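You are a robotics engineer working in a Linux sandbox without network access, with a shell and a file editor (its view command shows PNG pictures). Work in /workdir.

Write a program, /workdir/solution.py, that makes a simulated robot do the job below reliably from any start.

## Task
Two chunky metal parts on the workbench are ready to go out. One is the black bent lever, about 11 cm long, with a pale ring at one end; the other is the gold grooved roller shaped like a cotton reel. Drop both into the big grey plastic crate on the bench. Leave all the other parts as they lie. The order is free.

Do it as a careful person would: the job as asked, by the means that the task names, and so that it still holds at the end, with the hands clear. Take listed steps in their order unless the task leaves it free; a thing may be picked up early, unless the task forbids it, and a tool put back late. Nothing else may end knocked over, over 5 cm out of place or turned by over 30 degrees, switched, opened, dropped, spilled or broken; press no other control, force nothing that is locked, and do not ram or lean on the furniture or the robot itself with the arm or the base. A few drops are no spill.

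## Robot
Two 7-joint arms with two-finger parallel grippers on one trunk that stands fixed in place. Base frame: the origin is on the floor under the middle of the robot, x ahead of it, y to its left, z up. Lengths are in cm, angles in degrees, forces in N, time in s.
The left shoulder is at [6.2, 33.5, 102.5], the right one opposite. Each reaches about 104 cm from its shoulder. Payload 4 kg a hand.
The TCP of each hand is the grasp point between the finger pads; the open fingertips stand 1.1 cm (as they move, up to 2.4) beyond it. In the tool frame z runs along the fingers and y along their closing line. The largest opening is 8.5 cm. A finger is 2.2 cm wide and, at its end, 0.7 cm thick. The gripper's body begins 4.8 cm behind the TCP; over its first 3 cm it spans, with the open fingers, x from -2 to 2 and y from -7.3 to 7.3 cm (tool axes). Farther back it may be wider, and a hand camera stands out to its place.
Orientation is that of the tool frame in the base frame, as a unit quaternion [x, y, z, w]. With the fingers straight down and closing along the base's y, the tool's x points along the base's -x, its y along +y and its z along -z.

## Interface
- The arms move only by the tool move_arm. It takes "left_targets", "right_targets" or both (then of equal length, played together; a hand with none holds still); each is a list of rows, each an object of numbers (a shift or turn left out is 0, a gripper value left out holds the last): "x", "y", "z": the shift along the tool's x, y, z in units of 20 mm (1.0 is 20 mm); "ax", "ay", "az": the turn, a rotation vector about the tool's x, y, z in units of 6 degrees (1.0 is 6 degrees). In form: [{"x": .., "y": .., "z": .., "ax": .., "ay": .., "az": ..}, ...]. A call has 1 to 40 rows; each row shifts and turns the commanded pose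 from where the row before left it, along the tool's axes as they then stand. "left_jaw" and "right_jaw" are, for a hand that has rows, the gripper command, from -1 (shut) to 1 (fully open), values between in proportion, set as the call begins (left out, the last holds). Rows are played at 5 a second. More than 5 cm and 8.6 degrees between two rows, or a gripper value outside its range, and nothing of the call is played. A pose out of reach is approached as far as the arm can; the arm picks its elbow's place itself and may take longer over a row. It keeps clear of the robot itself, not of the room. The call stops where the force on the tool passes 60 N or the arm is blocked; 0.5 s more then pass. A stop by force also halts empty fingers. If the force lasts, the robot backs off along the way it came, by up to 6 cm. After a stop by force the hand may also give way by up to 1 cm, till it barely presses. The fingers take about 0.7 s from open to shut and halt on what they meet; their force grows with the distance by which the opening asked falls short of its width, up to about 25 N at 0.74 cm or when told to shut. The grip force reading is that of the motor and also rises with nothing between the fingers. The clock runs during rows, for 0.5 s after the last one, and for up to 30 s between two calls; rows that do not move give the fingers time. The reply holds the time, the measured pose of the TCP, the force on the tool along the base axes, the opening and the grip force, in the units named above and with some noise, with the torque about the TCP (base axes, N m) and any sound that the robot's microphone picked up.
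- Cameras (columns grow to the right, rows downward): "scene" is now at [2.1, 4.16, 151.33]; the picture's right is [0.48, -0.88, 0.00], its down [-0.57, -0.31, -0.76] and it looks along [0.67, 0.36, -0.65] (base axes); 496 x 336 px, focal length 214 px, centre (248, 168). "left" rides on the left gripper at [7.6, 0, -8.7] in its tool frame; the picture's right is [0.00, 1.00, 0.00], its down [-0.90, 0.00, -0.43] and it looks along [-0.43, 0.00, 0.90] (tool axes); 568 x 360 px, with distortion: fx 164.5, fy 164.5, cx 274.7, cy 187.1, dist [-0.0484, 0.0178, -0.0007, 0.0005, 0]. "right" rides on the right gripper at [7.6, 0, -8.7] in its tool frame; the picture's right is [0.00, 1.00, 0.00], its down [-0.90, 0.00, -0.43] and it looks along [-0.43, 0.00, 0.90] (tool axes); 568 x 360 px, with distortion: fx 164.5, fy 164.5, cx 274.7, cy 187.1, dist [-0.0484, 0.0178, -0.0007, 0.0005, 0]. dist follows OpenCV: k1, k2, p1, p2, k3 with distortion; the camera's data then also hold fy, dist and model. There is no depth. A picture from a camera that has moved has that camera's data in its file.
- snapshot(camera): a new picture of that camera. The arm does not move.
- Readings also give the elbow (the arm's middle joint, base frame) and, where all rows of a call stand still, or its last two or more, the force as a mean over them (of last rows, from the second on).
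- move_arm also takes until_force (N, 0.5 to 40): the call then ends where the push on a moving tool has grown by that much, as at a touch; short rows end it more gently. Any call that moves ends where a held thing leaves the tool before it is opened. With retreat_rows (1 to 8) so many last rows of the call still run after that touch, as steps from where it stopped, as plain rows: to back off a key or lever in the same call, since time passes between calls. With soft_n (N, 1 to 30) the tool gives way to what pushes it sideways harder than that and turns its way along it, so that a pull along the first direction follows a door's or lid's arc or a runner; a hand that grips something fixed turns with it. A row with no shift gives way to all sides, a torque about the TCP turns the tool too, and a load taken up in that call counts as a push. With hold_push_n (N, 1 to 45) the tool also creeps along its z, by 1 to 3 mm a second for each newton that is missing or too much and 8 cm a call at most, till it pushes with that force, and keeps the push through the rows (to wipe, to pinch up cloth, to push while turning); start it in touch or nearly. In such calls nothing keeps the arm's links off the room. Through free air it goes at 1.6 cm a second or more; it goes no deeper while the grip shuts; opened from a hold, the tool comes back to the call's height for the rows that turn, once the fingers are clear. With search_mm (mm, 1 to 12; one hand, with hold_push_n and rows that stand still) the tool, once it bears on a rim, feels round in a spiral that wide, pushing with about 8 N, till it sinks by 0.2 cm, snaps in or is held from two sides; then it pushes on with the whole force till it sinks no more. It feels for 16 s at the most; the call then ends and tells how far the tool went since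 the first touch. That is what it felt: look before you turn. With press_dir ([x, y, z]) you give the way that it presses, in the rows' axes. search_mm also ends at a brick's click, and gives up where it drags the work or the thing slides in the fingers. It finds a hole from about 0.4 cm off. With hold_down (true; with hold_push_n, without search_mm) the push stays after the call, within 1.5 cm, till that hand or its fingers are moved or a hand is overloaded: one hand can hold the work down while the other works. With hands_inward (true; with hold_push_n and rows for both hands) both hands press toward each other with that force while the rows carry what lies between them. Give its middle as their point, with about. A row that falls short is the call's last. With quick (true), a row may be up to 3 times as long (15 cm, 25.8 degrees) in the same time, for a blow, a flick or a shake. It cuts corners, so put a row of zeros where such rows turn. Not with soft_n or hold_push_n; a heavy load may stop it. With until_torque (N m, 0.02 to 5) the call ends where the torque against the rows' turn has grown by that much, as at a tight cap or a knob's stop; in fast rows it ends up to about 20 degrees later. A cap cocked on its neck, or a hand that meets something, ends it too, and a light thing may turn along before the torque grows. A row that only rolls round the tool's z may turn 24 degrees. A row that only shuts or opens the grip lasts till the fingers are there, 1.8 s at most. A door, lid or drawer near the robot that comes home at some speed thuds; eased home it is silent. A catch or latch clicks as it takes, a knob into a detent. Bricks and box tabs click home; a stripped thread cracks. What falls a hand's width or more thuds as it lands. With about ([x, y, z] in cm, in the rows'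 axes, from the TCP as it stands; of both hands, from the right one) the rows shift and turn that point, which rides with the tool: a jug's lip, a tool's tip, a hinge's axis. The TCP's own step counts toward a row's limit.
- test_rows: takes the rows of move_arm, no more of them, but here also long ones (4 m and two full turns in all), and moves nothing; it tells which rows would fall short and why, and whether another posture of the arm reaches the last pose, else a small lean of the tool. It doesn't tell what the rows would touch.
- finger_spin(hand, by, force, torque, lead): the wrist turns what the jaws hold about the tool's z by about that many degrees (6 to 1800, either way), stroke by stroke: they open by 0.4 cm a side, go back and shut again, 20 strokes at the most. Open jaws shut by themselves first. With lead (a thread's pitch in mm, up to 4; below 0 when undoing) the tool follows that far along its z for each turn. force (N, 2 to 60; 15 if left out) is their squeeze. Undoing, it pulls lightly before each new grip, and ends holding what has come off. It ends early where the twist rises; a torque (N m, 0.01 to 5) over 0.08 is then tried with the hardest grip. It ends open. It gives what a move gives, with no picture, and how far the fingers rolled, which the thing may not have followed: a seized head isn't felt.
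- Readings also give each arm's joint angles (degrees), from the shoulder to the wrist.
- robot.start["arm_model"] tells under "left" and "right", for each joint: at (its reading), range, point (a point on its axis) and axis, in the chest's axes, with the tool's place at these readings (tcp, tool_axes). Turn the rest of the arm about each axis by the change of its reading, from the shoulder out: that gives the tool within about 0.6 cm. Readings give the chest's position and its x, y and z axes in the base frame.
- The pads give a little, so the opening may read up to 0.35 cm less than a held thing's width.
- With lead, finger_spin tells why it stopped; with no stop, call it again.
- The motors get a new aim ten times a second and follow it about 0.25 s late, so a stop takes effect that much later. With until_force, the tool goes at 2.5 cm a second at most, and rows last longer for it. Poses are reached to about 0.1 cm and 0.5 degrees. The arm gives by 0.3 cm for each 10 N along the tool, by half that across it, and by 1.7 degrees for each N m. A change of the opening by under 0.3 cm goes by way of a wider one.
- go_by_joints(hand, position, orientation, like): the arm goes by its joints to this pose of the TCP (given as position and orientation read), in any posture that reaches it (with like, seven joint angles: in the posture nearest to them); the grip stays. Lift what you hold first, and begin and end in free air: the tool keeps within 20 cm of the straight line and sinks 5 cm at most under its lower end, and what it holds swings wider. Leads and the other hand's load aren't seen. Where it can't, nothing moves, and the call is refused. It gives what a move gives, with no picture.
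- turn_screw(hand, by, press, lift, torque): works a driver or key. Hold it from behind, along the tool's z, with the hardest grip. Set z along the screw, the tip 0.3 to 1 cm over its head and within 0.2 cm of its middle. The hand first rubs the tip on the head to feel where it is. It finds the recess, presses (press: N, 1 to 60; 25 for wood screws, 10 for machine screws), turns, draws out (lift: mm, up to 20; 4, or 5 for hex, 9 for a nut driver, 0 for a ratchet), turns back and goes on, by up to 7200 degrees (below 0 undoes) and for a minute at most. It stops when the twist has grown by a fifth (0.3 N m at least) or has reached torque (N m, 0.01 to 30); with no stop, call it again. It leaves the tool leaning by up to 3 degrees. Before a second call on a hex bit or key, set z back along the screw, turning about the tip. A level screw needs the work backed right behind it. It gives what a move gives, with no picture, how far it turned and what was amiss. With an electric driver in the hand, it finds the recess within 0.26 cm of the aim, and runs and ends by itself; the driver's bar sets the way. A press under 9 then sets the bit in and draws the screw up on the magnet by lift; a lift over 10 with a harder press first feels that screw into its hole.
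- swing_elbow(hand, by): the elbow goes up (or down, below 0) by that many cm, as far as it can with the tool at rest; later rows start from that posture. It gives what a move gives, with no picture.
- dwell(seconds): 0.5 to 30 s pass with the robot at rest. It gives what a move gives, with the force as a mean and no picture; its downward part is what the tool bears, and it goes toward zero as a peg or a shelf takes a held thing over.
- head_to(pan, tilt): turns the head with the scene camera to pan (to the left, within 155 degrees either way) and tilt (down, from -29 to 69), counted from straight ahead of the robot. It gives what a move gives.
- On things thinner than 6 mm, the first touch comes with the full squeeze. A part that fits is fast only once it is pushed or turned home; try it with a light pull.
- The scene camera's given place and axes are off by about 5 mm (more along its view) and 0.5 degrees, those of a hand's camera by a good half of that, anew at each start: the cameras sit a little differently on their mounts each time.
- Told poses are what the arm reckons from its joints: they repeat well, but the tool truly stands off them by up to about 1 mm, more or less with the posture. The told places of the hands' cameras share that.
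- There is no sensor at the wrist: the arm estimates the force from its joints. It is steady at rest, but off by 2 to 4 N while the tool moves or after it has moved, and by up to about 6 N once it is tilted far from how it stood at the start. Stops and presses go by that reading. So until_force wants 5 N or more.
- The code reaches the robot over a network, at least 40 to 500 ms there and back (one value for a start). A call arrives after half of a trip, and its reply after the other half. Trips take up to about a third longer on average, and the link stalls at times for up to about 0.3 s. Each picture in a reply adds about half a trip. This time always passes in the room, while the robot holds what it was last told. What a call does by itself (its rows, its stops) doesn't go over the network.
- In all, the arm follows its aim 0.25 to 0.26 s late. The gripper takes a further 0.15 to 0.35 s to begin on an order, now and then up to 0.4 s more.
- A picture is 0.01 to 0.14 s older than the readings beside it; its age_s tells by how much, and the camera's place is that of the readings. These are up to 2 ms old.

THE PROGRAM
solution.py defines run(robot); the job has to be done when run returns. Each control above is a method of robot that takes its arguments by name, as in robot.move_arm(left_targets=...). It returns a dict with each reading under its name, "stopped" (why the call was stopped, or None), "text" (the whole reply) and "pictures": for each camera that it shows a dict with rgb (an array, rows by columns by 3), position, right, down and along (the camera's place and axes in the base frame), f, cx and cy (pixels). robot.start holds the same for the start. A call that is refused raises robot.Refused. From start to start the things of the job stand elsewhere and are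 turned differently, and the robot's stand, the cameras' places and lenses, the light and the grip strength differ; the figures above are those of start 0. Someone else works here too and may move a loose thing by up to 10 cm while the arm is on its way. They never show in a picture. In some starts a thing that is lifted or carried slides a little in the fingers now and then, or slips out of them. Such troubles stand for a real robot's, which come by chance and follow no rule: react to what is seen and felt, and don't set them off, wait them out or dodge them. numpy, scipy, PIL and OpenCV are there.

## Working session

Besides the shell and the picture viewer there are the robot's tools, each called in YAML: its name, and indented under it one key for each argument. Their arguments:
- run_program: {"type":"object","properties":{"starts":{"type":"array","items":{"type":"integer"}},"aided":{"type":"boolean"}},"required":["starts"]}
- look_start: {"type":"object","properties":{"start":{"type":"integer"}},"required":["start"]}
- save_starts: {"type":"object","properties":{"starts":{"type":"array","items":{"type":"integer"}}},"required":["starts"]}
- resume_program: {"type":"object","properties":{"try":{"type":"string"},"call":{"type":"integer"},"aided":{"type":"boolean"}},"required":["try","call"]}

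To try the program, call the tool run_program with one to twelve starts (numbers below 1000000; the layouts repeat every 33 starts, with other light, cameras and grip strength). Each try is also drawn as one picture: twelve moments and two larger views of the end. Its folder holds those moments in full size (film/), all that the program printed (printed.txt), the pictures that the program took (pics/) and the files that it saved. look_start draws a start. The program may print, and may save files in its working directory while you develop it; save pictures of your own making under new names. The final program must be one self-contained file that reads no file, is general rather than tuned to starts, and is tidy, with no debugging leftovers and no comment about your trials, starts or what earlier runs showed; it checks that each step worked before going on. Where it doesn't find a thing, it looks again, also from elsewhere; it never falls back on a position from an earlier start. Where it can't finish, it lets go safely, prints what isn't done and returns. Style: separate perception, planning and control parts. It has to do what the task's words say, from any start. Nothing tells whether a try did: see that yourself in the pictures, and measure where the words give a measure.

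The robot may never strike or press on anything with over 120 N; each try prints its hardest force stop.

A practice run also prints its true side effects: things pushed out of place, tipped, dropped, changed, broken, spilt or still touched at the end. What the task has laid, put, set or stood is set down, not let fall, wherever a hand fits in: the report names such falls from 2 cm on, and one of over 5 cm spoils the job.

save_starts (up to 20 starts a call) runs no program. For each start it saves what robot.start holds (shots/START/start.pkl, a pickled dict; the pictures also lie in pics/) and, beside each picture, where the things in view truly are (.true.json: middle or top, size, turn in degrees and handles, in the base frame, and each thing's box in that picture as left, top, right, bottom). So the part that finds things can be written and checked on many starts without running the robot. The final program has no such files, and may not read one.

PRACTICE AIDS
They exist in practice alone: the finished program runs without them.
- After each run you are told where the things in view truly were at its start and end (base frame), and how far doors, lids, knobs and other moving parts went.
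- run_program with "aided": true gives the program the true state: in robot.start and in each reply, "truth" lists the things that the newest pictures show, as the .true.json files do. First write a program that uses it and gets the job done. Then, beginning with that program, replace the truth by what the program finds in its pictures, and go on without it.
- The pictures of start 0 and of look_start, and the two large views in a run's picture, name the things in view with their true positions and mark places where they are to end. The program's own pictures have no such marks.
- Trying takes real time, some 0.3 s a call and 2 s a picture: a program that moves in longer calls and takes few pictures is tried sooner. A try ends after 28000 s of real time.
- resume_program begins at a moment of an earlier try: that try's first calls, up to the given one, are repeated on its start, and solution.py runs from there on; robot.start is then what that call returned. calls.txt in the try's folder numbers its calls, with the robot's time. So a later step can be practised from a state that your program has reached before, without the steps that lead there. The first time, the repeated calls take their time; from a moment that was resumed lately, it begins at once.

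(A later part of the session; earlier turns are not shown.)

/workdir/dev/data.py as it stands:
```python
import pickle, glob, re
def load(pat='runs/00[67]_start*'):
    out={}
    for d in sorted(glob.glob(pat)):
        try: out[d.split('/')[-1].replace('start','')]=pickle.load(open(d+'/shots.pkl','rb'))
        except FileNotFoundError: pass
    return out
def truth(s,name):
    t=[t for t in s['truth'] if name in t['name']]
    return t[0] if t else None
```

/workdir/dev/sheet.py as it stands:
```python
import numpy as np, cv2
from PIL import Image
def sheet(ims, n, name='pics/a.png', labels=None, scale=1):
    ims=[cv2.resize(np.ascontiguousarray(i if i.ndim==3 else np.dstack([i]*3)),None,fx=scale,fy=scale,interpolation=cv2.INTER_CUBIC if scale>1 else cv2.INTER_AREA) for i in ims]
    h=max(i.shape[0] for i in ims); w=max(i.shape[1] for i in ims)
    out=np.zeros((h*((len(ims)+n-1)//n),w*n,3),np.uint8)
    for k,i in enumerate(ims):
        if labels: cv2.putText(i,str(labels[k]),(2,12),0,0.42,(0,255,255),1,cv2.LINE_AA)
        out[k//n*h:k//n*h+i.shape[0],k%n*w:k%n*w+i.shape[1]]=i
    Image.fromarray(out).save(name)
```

```bash
cd /workdir; cat src/h_control.py dev/wrap.py; cat runs/010_start102/log.txt
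```

```text
# ======================================================================================================
# Control
# ======================================================================================================

ATTEMPTS, LOOKS_PER_SEARCH = 7, 8
TOUCH_FORCE = 6.0
FIRM_OPENING, EMPTY_OPENING = 1.2, 0.15


class Setback(Exception):
    """A step did not work; the hand has to back out and look again."""


class Arm:
    """One arm with its gripper and camera."""

    def __init__(self, robot, side):
        self.robot, self.side, self.readings = robot, side, robot.start
        self.mount_error = np.zeros(3)

    def read(self, name):
        return np.asarray(self.readings[f"{self.side}_{name}"], float)

    @property
    def axes(self):
        return Rotation.from_quat(self.read("orientation")).as_matrix()

    @property
    def pose(self):
        heading, lean = bearing((0, 0), self.axes[:, 1]) + 90.0, np.degrees(np.arcsin(self.axes[2, 0]))
        return Pose(self.read("position"), heading, lean)

    @property
    def opening(self):
        return float(self.read("opening"))

    def distance_to(self, pose):
        return np.linalg.norm(self.read("position") - pose.position)

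    def play(self, rows, opening=None, **options):
        if opening is not None:
            options[f"{self.side}_jaw"] = float(np.clip(2 * opening / FULL_OPENING - 1, -1, 1))
        self.readings = self.robot.move_arm(**{f"{self.side}_targets": rows}, **options)
        return self.readings["stopped"]

    def rows_through(self, poses, step):
        """Rows of at most `step` that lead straight from pose to pose."""
        position, axes, rows = self.read("position"), self.axes, []
        for start, goal in zip([self.pose] + poses, poses):
            turn = np.hypot(blend(self.side, start, goal, 1.0).heading - start.heading, goal.lean - start.lean)
            count = int(max(np.linalg.norm(goal.position - start.position) / step, turn / 7.0)) + 1
            for share in np.arange(1, count + 1) / count:
                pose = blend(self.side, start, goal, share)
                rotation = Rotation.from_matrix(axes.T @ pose.axes).as_rotvec(degrees=True)
                values = [*(axes.T @ (pose.position - position) / 2.0), *(rotation / 6.0)]
                rows.append(dict(zip(("x", "y", "z", "ax", "ay", "az"), map(float, values))))
                position, axes = pose.position, pose.axes
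        return rows

    def follow(self, poses, opening=None, step=4.5):
        """Move through free air, and make sure of arriving."""
        rows = self.rows_through(poses, step)
        for first in range(0, len(rows), 40):
            stopped = self.play(rows[first:first + 40], opening)
            if stopped:
                raise Setback(stopped)
        if self.distance_to(poses[-1]) > 1.5:
            raise Setback("the arm fell short")

    def feel_toward(self, pose):
        """Move slowly to `pose`, or to the first touch on the way."""
        self.play(self.rows_through([pose], 0.4)[:40], until_force=TOUCH_FORCE)

    def touch_down(self, pose):
        """Sink to just under `pose` or to the first touch, ease off, and tell how high over `pose` that was."""
        self.feel_toward(pose.shifted(-UP * 0.8))
        height = self.pose.position[2] - pose.position[2]
        self.follow([pose.shifted(UP * (height + 0.25))])
        return height

    def set_opening(self, opening):
        self.play([{}], opening)

    def elbow_sag(self):
        """How far the elbow hangs under where the planning takes it to be."""
        wanted = high_elbow(self.side, self.pose.wrist)
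        return 0.0 if wanted is None else float(wanted[2] - self.read("elbow")[2])

    def raise_elbow(self):
        if self.elbow_sag() > 1.0:
            self.readings = self.robot.swing_elbow(hand=self.side, by=self.elbow_sag() + 2.0)

    def take_park_posture(self):
        park = park_pose(self.side)
        try:
            self.readings = self.robot.go_by_joints(hand=self.side, position=park.position.tolist(), like=PARK_POSTURE,
                                                    orientation=Rotation.from_matrix(park.axes).as_quat().tolist())
        except self.robot.Refused:
            self.follow([park])
        if self.distance_to(park) > 3.0:
            raise Setback("the arm could not get out of the way")

    def picture(self):
        return self.robot.snapshot(camera=self.side)["pictures"][self.side]

    def look(self):
        return View(self.picture(), self.opening, self.mount_error)

    def get_ready(self):
        """Rise, swing out to the parking place, and measure how the camera sits on the hand."""
        rise = max(park_pose(self.side).position[2] - 4.0 - self.pose.position[2], 0.0)
        self.follow([self.pose.shifted(UP * rise)], FULL_OPENING)
        first = self.picture()
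        self.take_park_posture()
        self.mount_error = measure_mount_error([first, self.picture()])


@dataclass(eq=False)
class Survey:
    """Three views of a spot, and what they show."""
    spot: np.ndarray
    views: list
    points: np.ndarray
    sightings: dict = field(default_factory=dict)
    up_to_date: bool = True


class Job:
    """Finds the parts, stows them in the crate one by one, and keeps track of what has been seen."""

    def __init__(self, robot):
        self.robot = robot
        self.arms = {side: Arm(robot, side) for side in SHOULDER}
        self.busy_side = None
        self.crate = None
        self.overview = None                            # the head camera's picture before anything was touched
        self.surveys = []
        self.leads = {}                                 # where to look for each part, the likeliest place first
        self.haunts = {part: [] for part in PARTS}      # where each part has been found so far
        self.stowed = {}                                # where parts have been seen to lie in the crate
        self.failed_grasps = []

    # ---- moving about

    def room(self, apart_from=None):
        """The room as the last two surveys showed it, without the parts that are stowed or being taken."""
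        points = np.vstack([np.empty((0, 3))] + [survey.points for survey in self.surveys[-2:]])
        for part in {apart_from, *self.stowed} - {None}:
            for placement in self.haunts[part]:
                points = points[~belongs_to(placement, points)]
        return Room(self.crate, points)

    def park(self):
        if self.busy_side is not None:
            arm = self.arms[self.busy_side]
            arm.follow([hover(arm.side, arm.pose, self.crate)])
            with contextlib.suppress(Setback):  # the joints may still find a way where the rows do not
                arm.follow([park_pose(arm.side)])
            arm.take_park_posture()
            self.busy_side = None

    def travel(self, side, pose, opening=None):
        """Bring a hand to `pose` by way of the air over the crate's rim, with the other arm parked."""
        if side != self.busy_side:
            self.park()
        self.busy_side, arm = side, self.arms[side]
        arm.follow([hover(side, arm.pose, self.crate)])
        arm.follow([hover(side, pose, self.crate)], opening)
        arm.raise_elbow()
        arm.follow([pose])
        return arm

    # ---- looking

    def head_picture(self):
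        return self.robot.snapshot(camera="scene")["pictures"]["scene"]

    def find_crate(self):
        """Turn the head till it has a good view of the crate."""
        def look_toward(pan):
            self.robot.head_to(pan=float(np.clip(pan, -150, 150)), tilt=45)
            self.overview = self.head_picture()
            self.crate = placements(CRATE, [View(self.overview)], unit(pan) * 55 + UP * USUAL_BENCH_HEIGHT, 65.0, 3)[0]
            return self.crate.score

        scores = {}
        for pan in self.robot.start["head pan, tilt"][0] + np.array([0, -25, 25, -55, 55, -100, 100]):
            scores[pan] = look_toward(pan)
            if scores[pan] > 0.6:
                return
        if look_toward(max(scores, key=scores.get)) < 0.45:
            raise Setback("the crate is nowhere to be seen")

    def crate_has_moved(self, arm):
        """Locate the crate anew from above it, or else from the head."""
        for look in (arm.look, lambda: View(self.head_picture())):
            views = [look()]
            here, elsewhere = refine_placement(self.crate, views), placements(CRATE, views, self.crate.foot, 14.0, 2)[0]
            now = elsewhere if elsewhere.score > here.score + 0.1 else here
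            if now.score > CRATE.fair_score:
                shift, self.crate = cKDTree(now.corners).query(self.crate.corners)[0].max(), now
                return shift > 2.0
        raise Setback("the crate is not where it was")

    def survey(self, spot, spent=()):
        """An up-to-date survey of the spot from another viewpoint than the spent ones; None if out of reach."""
        last = self.surveys[-1] if self.surveys else None
        if last and last.up_to_date and last not in spent and level_distance(last.spot, spot) < 13.0:
            return last
        spot = np.array([*spot[:2], self.crate.foot[2]])
        plan = plan_survey(self.room(), spot, self.busy_side, [survey.views[0].origin for survey in spent])
        if plan is None:
            return None
        side, poses = plan
        arm = self.travel(side, poses[0], FULL_OPENING)
        views = [arm.look()]
        for pose in poses[1:]:
            arm.follow([pose])
            views.append(arm.look())
        views = [views[1], views[0], views[2]]
        points, bold = stereo_points([without_crate_walls(view, self.crate) for view in views], spot[2])
        if not self.surveys:
            self.crate = replace(self.crate, foot=np.array([*self.crate.foot[:2], bench_height(points, spot)]))
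            closer = refine_placement(self.crate, views)
            self.crate = closer if closer.score > CRATE.fair_score / 2 else self.crate
        self.surveys.append(Survey(spot, [without_crate_walls(view, self.crate) for view in views], points[bold]))
        return self.surveys[-1]

    def look_round(self):
        """Find the crate, and for each part the places where it is worth looking closely."""
        self.find_crate()
        spots = littered_spots(View(self.overview), self.crate) + [self.crate.foot]
        survey = next(filter(None, map(self.survey, spots)), None)
        for part in PARTS:
            found = survey and self.recognise(part, survey)
            self.leads[part] = [found.foot] + spots if found else spots

    def recognise(self, part, survey):
        """The part's placement in the survey, or None."""
        if part not in survey.sightings:
            survey.sightings[part] = sightings(part, survey.views, self.crate, survey.spot)
        return next((found for found in survey.sightings[part] if not self.may_be_look_alike(found)), None)

    def may_be_look_alike(self, found):
        """A middling match only counts where the part is known to have been, or where there was none at first."""
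        if (found.score > SURE_SCORE or is_in_crate(found, self.crate)
                or any(level_distance(found.foot, earlier.foot) < 2.5 for earlier in self.haunts[found.thing])):
            return False
        views = self.surveys[0].views
        if not any(view.at(view.clear, found.corners).mean() > 0.8 for view in views):
            return found.score < SURE_SCORE - 0.08
        return refine_placement(found, views).score > found.score - 0.25

    def find(self, part):
        """Look for the part till one survey is sure of it or two from different sides agree."""
        search, spot, spent, doubtful = Search(self.leads[part]), self.leads[part][0], [], []
        for count in range(LOOKS_PER_SEARCH):
            survey = self.survey(spot, spent)
            found = survey and self.recognise(part, survey)
            if found:
                central = level_distance(found.foot, survey.spot) < 15.0 or level_distance(found.foot, spot) < 2.0
                seen_twice = any(level_distance(found.foot, other.foot) < 1.5 for other in doubtful)
                if (central or is_in_crate(found, self.crate)) and (found.score > SURE_SCORE or seen_twice):
                    self.haunts[part].append(found)
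                    self.leads[part] = [found.foot]
                    return found
                doubtful.append(found)
            spent += [survey] if survey else []
            search.rule_out(spot, survey.views if survey else [])
            if count == 0 and not found:
                self.park()
                search.follow_up(newcomers(part, self.overview, self.head_picture(), self.crate, spot), 5.0)
            spot = found.foot if found else search.best_spot()
        return None

    # ---- handling

    def check_place(self, arm, placement):
        """How far the part lies from where it was found, as seen from close by; it must not have moved away."""
        now = refine_placement(placement, [arm.look()])
        if now.score > STILL_THERE_SCORE and level_distance(now.foot, placement.foot) < 0.9:
            return (now.foot - placement.foot) * (now.score > placement.thing.fair_score)
        if any(level_distance(placement.foot, earlier.foot) < 0.6 for earlier in self.haunts[placement.thing][:-1]):
            return np.zeros(3)  # it was found there twice, so only glare hides it now
        raise Setback("it is no longer where it was")

    def pick(self, grasp):
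        """Take the part and lift it clear of its neighbours."""
        self.surveys[-1].up_to_date = False
        arm = self.travel(grasp.side, way_out(grasp.pose)[1], grasp.opening)
        shift = self.check_place(arm, grasp.placement)
        pose = grasp.pose.shifted(shift)
        lifted, clear = way_out(pose)
        try:
            arm.feel_toward(lifted)
            if arm.distance_to(lifted) > 0.6 or arm.touch_down(pose) > 0.4:
                self.failed_grasps.append(grasp)
                raise Setback("the fingers met something on the way down")
            self.check_place(arm, replace(grasp.placement, foot=grasp.placement.foot + shift))
            arm.set_opening(0.0)
            if not FIRM_OPENING < arm.opening < grasp.width + 0.5:
                self.failed_grasps.append(grasp)
                raise Setback("the fingers did not close on it")
            arm.follow([lifted, clear], step=2.0)
            if arm.opening < FIRM_OPENING:
                raise Setback("it slid in the fingers")
        except Setback:
            self.let_go(arm, pose, grasp.opening)
            raise

    def let_go(self, arm, pose, opening):
        """Back out of a grasp at `pose`, first putting down whatever is still between the fingers."""
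        if EMPTY_OPENING < arm.opening < opening - 0.4:
            if arm.distance_to(pose) > 1.0:
                arm.feel_toward(pose.shifted(UP * 2.5))
                arm.touch_down(pose)
            arm.set_opening(opening)
< truncated lines 318-489 >
...snap 9 right
  48.4    refine <black lever [71.79, -8.07, 89.92] yaw 0 r-15 s0.47>
  48.4 check_place -> [0.19, -0.08, 0.0] (0.0s)
  50.0    move_arm right [71.1, -7.8, 92.8] open 2.36 F [-0.0, -1.0, 0.0] J [16, 48, -22, 62, 33, 57, -49]  
  51.6    move_arm right [69.3, -7.6, 98.6] open 2.36 F [1.0, -1.0, -2.0] J [17, 44, -23, 59, 31, 65, -47]  
  51.6 pick -> None (0.1s)
  51.6 plan_release -> <[51.8, 20.8, 92.9] h50 l20> (0.2s)
  51.6 plan_carry -> [<[59.9, -2.4, 115.7] h5 l20>, <[47.8, 16.0, 115.7] h50 l20>] (0.0s)
  54.9    move_arm right [47.9, 16.0, 115.6] open 2.36 F [1.0, -2.0, -2.0] J [35, 37, -39, 43, 27, 85, -11]  
  54.9 snap 10 right
  54.9    refine <grey crate [49.12, 24.1, 89.92] yaw 270 r0 s0.51>
  54.9    refine <grey crate [49.12, 24.04, 89.92] yaw 270 r0 s0.51>
  54.9    refine <grey crate [44.11, 18.97, 89.92] yaw 0 r0 s0.30>
  54.9 crate_has_moved -> False (0.3s)
  54.9 carry -> <[51.8, 20.8, 92.9] h50 l20> (0.4s)
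  56.9    swing_elbow right [47.8, 16.0, 115.7] open 2.36 F [-1.0, -1.0, -2.0] J [39, 35, -26, 43, 18, 84, -7]  
  59.0    move_arm right [51.8, 20.8, 98.8] open 2.36 F [-1.0, -1.0, -2.0] J [40, 46, -23, 56, 20, 62, -10]  
  63.0    move_arm right [51.9, 20.7, 93.2] open 2.36 F [-1.0, -1.0, -1.0] J [40, 48, -22, 61, 21, 54, -11] stopped in row 17 (right hand): the force on the tool changed by as much as was asked; the commanded pose now lies on the row's line, as far along as the tool got 
  64.0    move_arm right [51.7, 20.8, 93.5] open 2.36 F [0.0, -1.0, -2.0] J [40, 48, -22, 61, 21, 54, -11]  
  64.0 touch_down -> 0.33 (0.0s)
  65.5    move_arm right [51.7, 20.8, 93.5] open 5.04 F [-1.0, -1.0, -1.0] J [40, 48, -22, 61, 21, 55, -12]  
  67.2    move_arm right [50.7, 19.4, 99.8] open 5.04 F [0.0, -1.0, -2.0] J [39, 43, -23, 58, 19, 62, -10]  
  67.2 put -> None (0.5s)
  67.2 plan_survey -> [right, [<[38.5, 5.0, 116.7] h50 l28>, <[42.3, 9.6, 116.7] h50 l28>, <[37.7, 13.4, 116.7] h50 l28>]] (0.2s)
  68.8    move_arm right [47.0, 15.0, 115.8] open 5.04 F [0.0, -1.0, -2.0] J [39, 33, -24, 46, 16, 84, -7]  
  71.0    move_arm right [38.5, 5.0, 116.8] open 8.52 F [1.0, -0.0, -2.0] J [25, 7, -27, 84, 5, 62, -3]  
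  71.8    move_arm right [38.5, 5.0, 116.6] open 8.52 F [0.0, -1.0, -2.0] J [25, 7, -27, 84, 5, 61, -3]  
  71.8 snap 11 right
  73.2    move_arm right [42.3, 9.5, 116.6] open 8.52 F [-0.0, -1.0, -1.0] J [30, 16, -27, 74, 10, 64, -7]  
  73.2 snap 12 right
  74.6    move_arm right [37.8, 13.4, 116.7] open 8.52 F [0.0, -0.0, -2.0] J [38, 16, -27, 74, 15, 64, -16]  
  74.6 snap 13 right
  74.6 sightings -> [<black lever [52.19, 21.1, 90.32] yaw 56 r-15 s0.88>, <black lever [52.16, 21.04, 90.32] yaw 224 r-168 s0.74>, <black lever [51.86, 21.48, 90.32] yaw 228 r-134 s0.64>] (2.8s)
  74.6 find -> <black lever [52.19, 21.1, 90.32] yaw 56 r-15 s0.88> (5.2s)
  74.6 plan_survey -> [right, [<[66.8, -3.1, 110.7] h27 l28>, <[72.1, -0.4, 110.7] h27 l28>, <[74.8, -5.8, 110.7] h27 l28>]] (0.1s)
  80.9    move_arm right [37.7, 13.4, 116.7] open 8.52 F [0.0, -0.0, -1.0] J [38, 16, -27, 74, 15, 64, -16]  
  83.9    move_arm right [64.3, -4.2, 115.7] open 8.52 F [-1.0, -1.0, -2.0] J [17, 28, -17, 57, 10, 68, -4]  
  85.8    move_arm right [66.8, -3.2, 110.7] open 8.52 F [0.0, -1.0, -1.0] J [17, 32, -18, 59, 13, 62, -6]  
  85.8 snap 14 right
  87.1    move_arm right [72.1, -0.5, 110.6] open 8.52 F [-1.0, -1.0, -1.0] J [20, 43, -16, 40, 14, 71, -5]  
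  87.1 snap 15 right
  88.7    move_arm right [74.8, -5.8, 110.7] open 8.52 F [-1.0, -1.0, -0.0] J [15, 44, -18, 38, 12, 71, 1]  
  88.7 snap 16 right
  88.7 sightings -> [<gold roller [85.23, 6.21, 89.92] yaw 0 r0 s0.91>, <gold roller [85.01, 6.16, 89.92] yaw 142 r90 s0.60>] (0.5s)
  88.7 find -> <gold roller [85.23, 6.21, 89.92] yaw 0 r0 s0.91> (3.2s)
  88.7 plan_grasp -> None (1.2s)
  88.7 plan_survey -> [right, [<[56.1, -8.4, 110.7] h27 l28>, <[61.4, -5.7, 110.7] h27 l28>, <[64.1, -11.1, 110.7] h27 l28>]] (0.1s)
  94.5    move_arm right [72.3, -7.1, 116.0] open 8.52 F [-1.0, -0.0, -2.0] J [14, 40, -18, 37, 10, 77, 2]  
  96.9    move_arm right [53.7, -9.6, 115.9] open 8.52 F [-1.0, -1.0, -1.0] J [10, 11, -21, 81, 6, 61, -4]  
  98.8    move_arm right [56.0, -8.4, 110.7] open 8.52 F [-0.0, 0.0, 0.0] J [11, 15, -20, 85, 8, 53, -6]  
  98.8 snap 17 right
 100.2    move_arm right [61.5, -5.7, 110.7] open 8.52 F [-1.0, 0.0, -2.0] J [14, 24, -19, 73, 11, 57, -7]  
 100.2 snap 18 right
 101.5    move_arm right [64.1, -11.2, 110.7] open 8.52 F [-1.0, 0.0, -1.0] J [6, 24, -20, 73, 7, 56, 2]  
 101.5 snap 19 right
 101.5 sightings -> [<gold roller [85.17, 6.16, 89.92] yaw 0 r0 s0.93>, <gold roller [84.97, 6.16, 89.92] yaw 0 r0 s0.88>, <gold roller [84.89, 5.91, 89.92] yaw 123 r90 s0.75>] (0.3s)
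 101.5 find -> <gold roller [85.17, 6.16, 89.92] yaw 0 r0 s0.93> (0.3s)
 101.5 plan_grasp -> <left <[84.7, 6.9, 92.4] h-60 l42> w2.70> (0.9s)
 101.5    gaps tall 2.78 small 1.19 crowd 4.09
 106.5    move_arm right [61.6, -12.3, 115.8] open 8.52 F [0.0, -1.0, -1.0] J [5, 20, -20, 70, 5, 63, 4]  
 110.7    move_arm right [30.7, -62.6, 128.6] open 8.52 F [-0.0, -2.0, -1.0] J [-28, -6, 19, 73, 3, 88, -2]  
 112.5    go_by_joints right [30.6, -62.6, 128.5] open 8.52 F [-2.0, -1.0, -1.0] J [-53, -5, -2, 72, 0, 88, 1]  
 113.4    move_arm left [30.6, 62.6, 128.5] open 8.52 F [-1.0, -0.0, 1.0] J [-52, -5, -1, 72, 0, 88, 1]  
 117.3    move_arm left [70.3, 28.0, 117.5] open 4.08 F [1.0, 1.0, 2.0] J [-24, 32, -25, 56, -20, 70, 56] stopped in row 16 (left hand): the force on the tool passed its limit at 60 N (the readings are from after the stop); the commanded pose is now the measured one 
 117.3 pick RAISED stopped in row 16 (left hand): the force on the tool passed its limit at 60 N (the readings are from after the stop); the commanded pose is now the measured one
 117.3 plan_survey -> [left, [<[65.7, 12.9, 116.7] h-19 l28>, <[71.3, 10.9, 116.7] h-19 l28>, <[73.3, 16.6, 116.7] h-19 l28>]] (0.1s)
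 118.3    move_arm left [70.3, 28.0, 117.5] open 4.08 F [1.0, 1.0, 1.0] J [-24, 32, -25, 56, -20, 71, 56]  
 120.2    move_arm left [65.7, 12.9, 116.7] open 8.52 F [-0.0, -0.0, -2.0] J [25, 24, 11, 60, -6, 68, 4]  
 121.1    move_arm left [65.7, 12.9, 116.7] open 8.52 F [1.0, -0.0, -1.0] J [24, 24, 11, 61, -7, 68, 5]  
 121.1 snap 20 left
 122.4    move_arm left [71.4, 11.0, 116.6] open 8.52 F [-1.0, -0.0, -0.0] J [22, 35, 11, 43, -8, 76, 4]  
 122.4 snap 21 left
 124.0    move_arm left [73.2, 16.6, 116.6] open 8.52 F [0.0, -1.0, 1.0] J [16, 34, 10, 43, -11, 74, 10]  
 124.0 snap 22 left
 124.0 sightings -> [<gold roller [85.47, 6.21, 89.92] yaw 0 r0 s0.84>, <gold roller [84.93, 6.4, 89.92] yaw 54 r90 s0.57>] (0.5s)
 124.0 find -> <gold roller [85.47, 6.21, 89.92] yaw 0 r0 s0.84> (3.1s)
 124.0 plan_grasp -> <left <[84.7, 6.5, 92.5] h-20 l30> w2.69> (0.2s)
 124.0    gaps tall 5.90 small 0.96 crowd 0.00
 128.2    move_arm left [73.2, 16.6, 116.6] open 8.52 F [0.0, -1.0, 1.0] J [16, 34, 10, 43, -10, 74, 10]  
 129.9    move_arm left [72.8, 10.7, 115.9] open 4.12 F [1.0, 0.0, -2.0] J [22, 35, 10, 44, -8, 71, 5]  
 131.8    move_arm left [82.3, 7.4, 98.3] open 4.12 F [-0.0, -1.0, 1.0] J [21, 54, 8, 41, -10, 56, 6]  
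 131.8 snap 23 left
 131.8    refine <gold roller [85.36, 6.14, 89.92] yaw 0 r0 s0.78>
 131.8 check_place -> [-0.11, -0.07, 0.0] (0.1s)
 135.4    move_arm left [84.6, 6.4, 94.0] open 4.12 F [1.0, -1.0, 1.0] J [21, 59, 8, 37, -10, 54, 5]  
 137.5    move_arm left [84.6, 6.4, 92.6] open 4.12 F [0.0, -1.0, 2.0] J [21, 60, 8, 38, -10, 52, 6] stopped in row 6 (left hand): the force on the tool changed by as much as was asked; the commanded pose now lies on the row's line, as far along as the tool got 
 138.4    move_arm left [84.6, 6.5, 92.8] open 4.12 F [1.0, -1.0, 0.0] J [21, 59, 8, 38, -10, 52, 6]  
 138.4 touch_down -> 0.03 (0.0s)
 138.4 snap 24 left
 138.4    refine <gold roller [86.42, 6.2, 89.92] yaw 0 r0 s0.08>
 138.4 check_place -> [0.0, 0.0, 0.0] (0.1s)
 140.6    move_arm left [84.6, 6.5, 92.8] open 0.0 F [0.0, -2.0, 0.0] J [20, 60, 8, 38, -10, 53, 6]  
 142.3    move_arm left [82.2, 7.3, 98.6] open 0.0 F [-1.0, -1.0, 1.0] J [21, 53, 8, 42, -9, 55, 6]  
 142.3 pick RAISED the fingers did not close on it
 144.0    move_arm left [72.8, 10.7, 115.9] open 0.0 F [-2.0, -1.0, 0.0] J [21, 34, 8, 46, -7, 70, 5]  
 147.9    move_arm left [30.5, 62.5, 128.8] open 0.0 F [-2.0, -3.0, 1.0] J [4, -9, 43, 72, 10, 89, -8]  
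 151.2    go_by_joints left [30.6, 62.6, 128.5] open 0.0 F [1.0, -2.0, 2.0] J [-51, -5, 0, 72, 0, 88, 0]  
 151.2 plan_survey -> [right, [<[67.0, -3.0, 110.7] h27 l28>, <[72.4, -0.3, 110.7] h27 l28>, <[75.1, -5.7, 110.7] h27 l28>]] (0.1s)
 153.0    move_arm right [30.5, -62.6, 128.5] open 8.52 F [-1.0, -1.0, -0.0] J [-52, -5, -2, 72, 0, 88, 1]  
 157.7    move_arm right [64.7, -4.4, 116.0] open 8.52 F [1.0, -1.0, -2.0] J [5, 33, -45, 55, 30, 72, -15]  
 159.4    swing_elbow right [64.6, -4.4, 116.0] open 8.52 F [-0.0, -1.0, -1.0] J [14, 29, -24, 55, 15, 69, -7]  
 161.2    move_arm right [67.0, -3.0, 110.7] open 8.52 F [-1.0, -1.0, -1.0] J [15, 33, -23, 58, 16, 62, -8]  
 161.2 snap 25 right
 162.7    move_arm right [72.4, -0.4, 110.5] open 8.52 F [-1.0, -1.0, -1.0] J [19, 44, -21, 39, 18, 71, -6]  
 162.7 snap 26 right
 164.3    move_arm right [75.1, -5.6, 110.7] open 8.52 F [-0.0, 1.0, -1.0] J [13, 45, -22, 38, 16, 72, 0]  
 164.3 snap 27 right
 164.3 sightings -> [<gold roller [78.65, 7.67, 89.92] yaw 0 r0 s0.92>] (0.5s)
 164.3 find -> <gold roller [78.65, 7.67, 89.92] yaw 0 r0 s0.92> (3.1s)
 164.3 plan_grasp -> <left <[78.2, 8.2, 92.5] h-50 l24> w2.69> (0.4s)
 164.3    gaps tall 3.58 small 3.61 crowd 0.17
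 169.3    move_arm right [72.6, -6.9, 116.0] open 8.52 F [-1.0, -1.0, -1.0] J [13, 41, -22, 35, 15, 78, 0]  
 173.9    move_arm right [30.5, -62.3, 128.7] open 8.52 F [-1.0, -1.0, 0.0] J [-29, -6, 18, 73, 3, 88, -3]  
 176.5    go_by_joints right [30.6, -62.6, 128.5] open 8.52 F [-1.0, -2.0, -1.0] J [-49, -5, 1, 72, 0, 88, 0]  
 177.4    move_arm left [30.6, 62.6, 128.5] open 0.0 F [-1.0, -2.0, 0.0] J [-51, -5, 0, 72, 0, 88, 0]  
 181.2    move_arm left [71.8, 15.4, 115.9] open 4.08 F [0.0, -0.0, -0.0] J [2, 46, -28, 24, 7, 93, 33]  
 182.8    swing_elbow left [71.8, 15.5, 115.9] open 4.08 F [-1.0, -1.0, -2.0] J [6, 44, -9, 25, -9, 93, 37]  
 184.6    move_arm left [77.0, 9.7, 98.6] open 4.08 F [-1.0, 1.0, -1.0] J [9, 52, -9, 42, -8, 67, 38]  
 184.6 snap 28 left
 184.6    refine <gold roller [78.8, 7.6, 89.92] yaw 0 r0 s0.77>
 184.6 check_place -> [0.15, -0.07, 0.0] (0.1s)
 188.2    move_arm left [78.4, 8.0, 94.0] open 4.08 F [1.0, -1.0, 2.0] J [11, 57, -8, 40, -8, 64, 38]  
 190.3    move_arm left [78.5, 8.1, 92.6] open 4.08 F [-0.0, -0.0, 2.0] J [10, 56, -9, 44, -8, 60, 39] stopped in row 6 (left hand): the force on the tool changed by as much as was asked; the commanded pose now lies on the row's line, as far along as the tool got 
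 191.2    move_arm left [78.3, 8.0, 92.8] open 4.08 F [-2.0, -0.0, 0.0] J [11, 57, -8, 42, -7, 62, 38]  
 191.2 touch_down -> 0.05 (0.0s)
 191.2 snap 29 left
 191.2    refine <gold roller [78.73, 7.6, 89.92] yaw 0 r0 s0.94>
 191.2 check_place -> [-0.07, 0.0, 0.0] (0.0s)
 192.8    move_arm left [78.4, 8.0, 92.8] open 2.64 F [-1.0, -1.0, 0.0] J [11, 57, -8, 41, -7, 63, 38]  
 194.3    move_arm left [77.0, 9.6, 98.5] open 2.64 F [0.0, -1.0, -1.0] J [9, 52, -9, 41, -8, 68, 38]  
 194.3 pick -> None (0.1s)
 194.3 plan_release -> <[48.9, 31.6, 92.8] h-3 l10> (0.1s)
 194.3 plan_carry -> [<[73.0, 14.5, 112.7] h-50 l24>, <[45.7, 31.8, 112.7] h-3 l10>] (0.0s)
 198.4    move_arm left [45.8, 31.7, 112.7] open 2.64 F [0.0, -0.0, 2.0] J [3, 4, 2, 88, 0, 78, 1]  
 198.4 snap 30 left
 198.4    refine <grey crate [49.45, 24.1, 89.92] yaw 270 r0 s0.29>
 198.4    refine <grey crate [41.56, 24.22, 89.92] yaw 89 r0 s0.32>
 198.4    refine <grey crate [45.97, 24.22, 89.92] yaw 88 r0 s0.27>
 198.4 snap 31 scene
 198.4    refine <grey crate [49.0, 23.77, 89.92] yaw 269 r0 s0.65>
 198.4    refine <grey crate [44.02, 18.94, 89.92] yaw -2 r0 s0.43>
 198.4    refine <grey crate [49.0, 23.71, 89.92] yaw 89 r0 s0.64>
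 198.4 crate_has_moved -> False (0.4s)
 198.4 carry -> <[48.9, 31.6, 92.8] h-3 l10> (0.6s)
 201.6    move_arm left [48.9, 31.6, 94.5] open 2.64 F [-1.0, 1.0, -1.0] J [3, 16, 2, 109, -1, 45, 2]  
 203.4    move_arm left [48.9, 31.6, 93.4] open 2.64 F [-3.0, -2.0, 1.0] J [3, 17, 2, 110, -1, 43, 2] stopped in row 5 (left hand): the force on the tool changed by as much as was asked; the commanded pose now lies on the row's line, as far along as the tool got 
 205.0    move_arm left [48.8, 31.7, 93.6] open 2.64 F [-1.0, -1.0, 0.0] J [2, 17, 1, 110, -2, 44, 3]  
 205.0 touch_down -> 0.59 (0.0s)
 206.3    move_arm left [48.8, 31.7, 93.6] open 5.16 F [-1.0, -1.0, 0.0] J [2, 17, 1, 110, -2, 44, 3]  
 207.8    move_arm left [47.8, 31.6, 100.1] open 5.16 F [-2.0, 0.0, -0.0] J [3, 11, 2, 104, 0, 55, 1]  
 207.8 put -> None (0.6s)
 209.3    move_arm left [45.0, 31.8, 116.0] open 5.16 F [-1.0, -1.0, -1.0] J [3, 3, 2, 84, 0, 83, 2]  
 212.5    move_arm left [30.8, 62.6, 128.6] open 5.16 F [-3.0, 0.0, 1.0] J [-19, -6, 26, 72, 5, 88, -4]  
 215.6    go_by_joints left [30.6, 62.6, 128.5] open 5.16 F [-2.0, -0.0, 1.0] J [-49, -5, 1, 72, 0, 88, 1]  
 215.6 plan_survey -> [right, [<[45.9, 11.3, 110.7] h82 l28>, <[46.7, 17.2, 110.7] h82 l28>, <[52.7, 16.4, 110.7] h82 l28>]] (0.1s)
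 216.7    move_arm right [30.6, -62.6, 128.5] open 8.52 F [-2.0, -1.0, 0.0] J [-49, -5, 1, 72, 0, 88, 0]  
 221.3    move_arm right [45.4, 8.5, 116.0] open 8.52 F [-0.0, 0.0, -2.0] J [10, 26, -45, 66, 4, 71, 33]  
 222.8    swing_elbow right [45.4, 8.6, 116.0] open 8.52 F [0.0, -1.0, -1.0] J [17, 24, -32, 66, -4, 71, 38]  
 223.9    move_arm right [45.9, 11.3, 110.7] open 8.52 F [-0.0, -1.0, -1.0] J [20, 27, -32, 70, -3, 63, 37]  
 223.9 snap 32 right
 225.3    move_arm right [46.8, 17.1, 110.8] open 8.52 F [0.0, -0.0, -1.0] J [28, 33, -29, 60, 1, 66, 32]  
 225.3 snap 33 right
 226.7    move_arm right [52.6, 16.4, 110.6] open 8.52 F [0.0, -0.0, -2.0] J [27, 40, -28, 49, 2, 72, 36]  
 226.7 snap 34 right
 226.7 sightings -> [<gold roller [48.93, 31.73, 90.32] yaw 0 r0 s0.93>, <gold roller [48.88, 31.45, 90.32] yaw 174 r90 s0.74>] (0.4s)
 226.7 find -> <gold roller [48.93, 31.73, 90.32] yaw 0 r0 s0.93> (2.7s)
 226.7 find -> <gold roller [48.93, 31.73, 90.32] yaw 0 r0 s0.93> (0.0s)
 226.7 sightings -> [<black lever [52.07, 21.09, 90.32] yaw 56 r-15 s0.90>, <black lever [52.09, 21.38, 90.32] yaw 231 r-168 s0.63>, <black lever [51.97, 21.3, 90.32] yaw 231 r-134 s0.56>] (2.5s)
 226.7 find -> <black lever [52.07, 21.09, 90.32] yaw 56 r-15 s0.90> (2.5s)
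 233.0    move_arm right [52.2, 13.6, 116.0] open 8.52 F [0.0, -1.0, -2.0] J [25, 37, -29, 44, 1, 80, 36]  
 238.2    move_arm right [30.9, -62.6, 128.3] open 8.52 F [-2.0, -1.0, -0.0] J [-27, -6, 20, 73, 3, 88, -2]  
 240.9    go_by_joints right [30.6, -62.6, 128.5] open 8.52 F [-1.0, -1.0, -1.0] J [-49, -5, 1, 72, 0, 88, 1]  
```

```bash
cd /workdir; sed -n 310,400p src/h_control.py; cat dev/wrap.py; cat dev/lib.py; cat dev/edit.py
```

```text
    def let_go(self, arm, pose, opening):
        """Back out of a grasp at `pose`, first putting down whatever is still between the fingers."""
        if EMPTY_OPENING < arm.opening < opening - 0.4:
            if arm.distance_to(pose) > 1.0:
                arm.feel_toward(pose.shifted(UP * 2.5))
                arm.touch_down(pose)
            arm.set_opening(opening)
        if arm.distance_to(pose) < 5.0:
            arm.follow(way_out(arm.pose), step=2.0)

    def carry(self, grasp):
        """Bring the held part over the crate, and give the pose in which it will stand on the floor."""
        arm = self.arms[grasp.side]
        for _ in range(3):
            room = self.room(apart_from=grasp.placement.thing)
            release = plan_release(room, grasp, self.stowed.values())
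            if release is None:
                break
            arm.follow(plan_carry(room, grasp, arm.pose, release))
            if arm.opening < EMPTY_OPENING:
                raise Setback("it slipped out of the fingers")
            if not self.crate_has_moved(arm):
                return release
        raise Setback("there is no clear way into the crate")

    def put(self, grasp):
        """Set the held part down on the crate's floor and let go; failing that, put it back."""
        arm, part = self.arms[grasp.side], grasp.placement.thing
        try:
            release = self.carry(grasp)
            arm.raise_elbow()
            arm.follow([release.shifted(UP * part.radius)], step=3.0)
            arm.touch_down(release)
        except Setback:
            if arm.opening > EMPTY_OPENING:
                self.travel(grasp.side, way_out(grasp.pose)[1])
                self.let_go(arm, grasp.pose, grasp.opening)
            raise
        finally:
            self.leads[part] = [np.array([*arm.pose.position[:2], self.crate.foot[2]]), grasp.placement.foot]
        arm.set_opening(grasp.opening + 1.0)
        arm.follow(way_out(arm.pose), step=2.0)

    def stow(self, part):
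        """Work on the part till it is seen to lie in the crate, or till it is no use."""
        self.stowed.pop(part, None)
        for attempt in range(ATTEMPTS + 1):
            try:
                if attempt > 2:
                    self.park()
                found = self.find(part)
                if found and is_in_crate(found, self.crate):
                    self.stowed[part] = found
                if not found or part in self.stowed or attempt == ATTEMPTS:
                    return
                grasp = plan_grasp(self.room(apart_from=part), found, self.busy_side, self.failed_grasps)
                if grasp is None:
                    self.survey(found.foot, self.surveys[-3:])
                    raise Setback("no grasp leaves the hand enough room")
                self.pick(grasp)
                self.put(grasp)
            except (Setback, self.robot.Refused) as setback:
                print(f"The {part.name}: {setback}. Looking again.")

    def do(self):
        for arm in self.arms.values():
            arm.get_ready()
        self.look_round()
        # The second round checks each part once more, and gives one that failed another chance.
        for part in PARTS + PARTS[::-1]:
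            self.stow(part)


def run(robot):
    job = Job(robot)
    for stage in (job.do, job.park):
        try:
            stage()
        except (Setback, robot.Refused) as setback:
            print(f"Stopped: {setback}.")
    for part in PARTS:
        print(f"The {part.name} is in the crate." if part in job.stowed
              else f"Not done: the {part.name} was not seen in the crate.")


# ---- development harness
import pickle as _pk, time as _tm
_run=run
def run(robot):
    f=open('log.txt','w'); shots=[]; st={'t':0}
    def log(*a): print(f"{st['t']:6.1f}",*a,file=f,flush=True)
    def show(x):
        if isinstance(x,Placement): return f"<{x.thing.name} {x.foot.round(2).tolist()} yaw {x.yaw:.0f} r{x.rest.roll} s{x.score:.2f}>"
        if isinstance(x,Pose): return f"<{x.position.round(1).tolist()} h{wrap(x.heading):.0f} l{x.lean:.0f}>"
        if isinstance(x,Grasp): return f"<{x.side} {show(x.pose)} w{x.width:.2f}>"
        if isinstance(x,Thing): return x.name
        if isinstance(x,Survey): return f"<survey {x.spot.round(1).tolist()} {len(x.points)}>"
        if isinstance(x,(list,tuple)): return '['+', '.join(show(y) for y in x[:3])+']'
        if isinstance(x,np.ndarray): return str(x.round(2).tolist())
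        if isinstance(x,float): return f"{x:.2f}"
        return str(x)
    def trace(owner,name):
        fn=owner[name] if isinstance(owner,dict) else getattr(owner,name)
        def g(*a,**k):
            t=_tm.process_time()
            try: r=fn(*a,**k)
            except Exception as e: log(name,'RAISED',e); raise
            log(name,'->',show(r),f"({_tm.process_time()-t:.1f}s)")
            if name=='plan_grasp' and r:
                room=a[0]; log('   gaps tall %.2f small %.2f'%(hand_gap(r.pose,r.opening,room.tall.data),hand_gap(r.pose,r.opening,room.small.data)),'crowd %.2f'%room.crowding(r.side,[r.pose],r.opening))
            return r
        owner.__setitem__(name,g) if isinstance(owner,dict) else setattr(owner,name,g)
        return owner,name,fn
    saved=[trace(globals(),n) for n in ('plan_survey','plan_grasp','plan_release','plan_carry','newcomers','sightings','littered_spots','bench_height','measure_mount_error')]
    saved+=[trace(Job,n) for n in ('find','check_place','carry','crate_has_moved','pick','put')]+[trace(Arm,'touch_down')]
    rp=refine_placement
    def rp2(g,v):
        r=rp(g,v)
        if len(v)==1: log('   refine',show(r))
        return r
    globals()['refine_placement']=rp2
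    class R:
        start=robot.start; Refused=robot.Refused; last=robot.start
        def __getattr__(s,n):
            def call(**k):
                r=getattr(robot,n)(**k)
                if n=='snapshot':
                    c=k['camera']; shots.append(dict(tag=str(len(shots)),cam=c,pic=r['pictures'][c],last={a:b for a,b in s.last.items() if a not in('pictures','truth')},truth=r.get('truth',[]))); log('snap',len(shots)-1,c)
                else:
                    s.last=r; st['t']=r['clock']; sd=k.get('hand') or ('left' if 'left_targets' in k else 'right')
                    log('  ',n,sd,np.round(r[sd+'_position'],1).tolist(),'open',r[sd+'_opening'],'F',np.round(r[sd+'_contact_force']).tolist(),'J',np.round(r[sd+'_joint angles']).astype(int).tolist(),r['stopped'] or '',[v for a,v in r.items() if 'sound' in a or 'hear' in a] or '')
                return r
            return call
    try: _run(R())
    finally:
        _pk.dump(shots,open('shots.pkl','wb')); globals()['refine_placement']=rp
        for o,n,fn in saved: o.__setitem__(n,fn) if isinstance(o,dict) else setattr(o,n,fn)
import glob, sys
sys.path.insert(0,'/workdir/dev')
from sheet import sheet
from data import load, truth
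import pickle, time
for _f in sorted(glob.glob('/workdir/src/*.py')): exec(compile(open(_f).read(),_f,'exec'))
_M={}
def views_of(key,S):
    out=[]
    for s in S:
        c=s['cam']
        if c=='scene': s['view']=View(s['pic']); continue
        if (key,c) not in _M:
            P=[t['pic'] for t in S if t['cam']==c and t['last'][c+'_opening']>8.4][:4]
            if not P: P=[pickle.load(open(f"shots/{key.split('_')[1]}/start.pkl",'rb'))['pictures'][c]]
            _M[key,c]=measure_mount_error(P)
        s['view']=View(s['pic'],s['last'][c+'_opening'],_M[key,c])
    return S
def draw(p,v,im=None):
    im=np.array(v.rgb,np.uint8) if im is None else im
    z=p.foot[2]+p.thing.level
    pts,_,t=outline(p,v.origin,z)
    for q,tt in zip(v.project(np.column_stack([pts.real,pts.imag,np.full(len(pts),z)])),t):
        cv2.circle(im,(int(round(q[0])),int(round(q[1]))),0,(255,0,0) if tt else (0,255,0),-1)
    return im
def err(p,t):
    return float(level_distance(p.place(np.array([.58,.73,.42]) if p.thing is LEVER else np.zeros(3)),t['centre'])) if t else 99.
def true_crate(S):
    t=[t for t in (truth(s,'spares box') for s in S) if t][0]
    return Placement(CRATE,CRATE.rests[0],np.array([*t['top'][:2],90.]),t['yaw'])
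def turn_about_z(a): return Rotation.from_euler("z", a, degrees=True).as_matrix()
def sub(f,*pairs):
    s=open(f).read()
    for a,b in pairs:
        assert s.count(a)==1,(f,a,s.count(a)); s=s.replace(a,b)
    open(f,'w').write(s)
def between(f,a,b):
    s=open(f).read(); i=s.index(a); return s[i:s.index(b,i)]
A,B,C,D,E_,F,G,H=['/workdir/src/'+n+'.py' for n in 'a_geometry b_things c_views d_stereo e_match f_find g_plan h_control'.split()]
```

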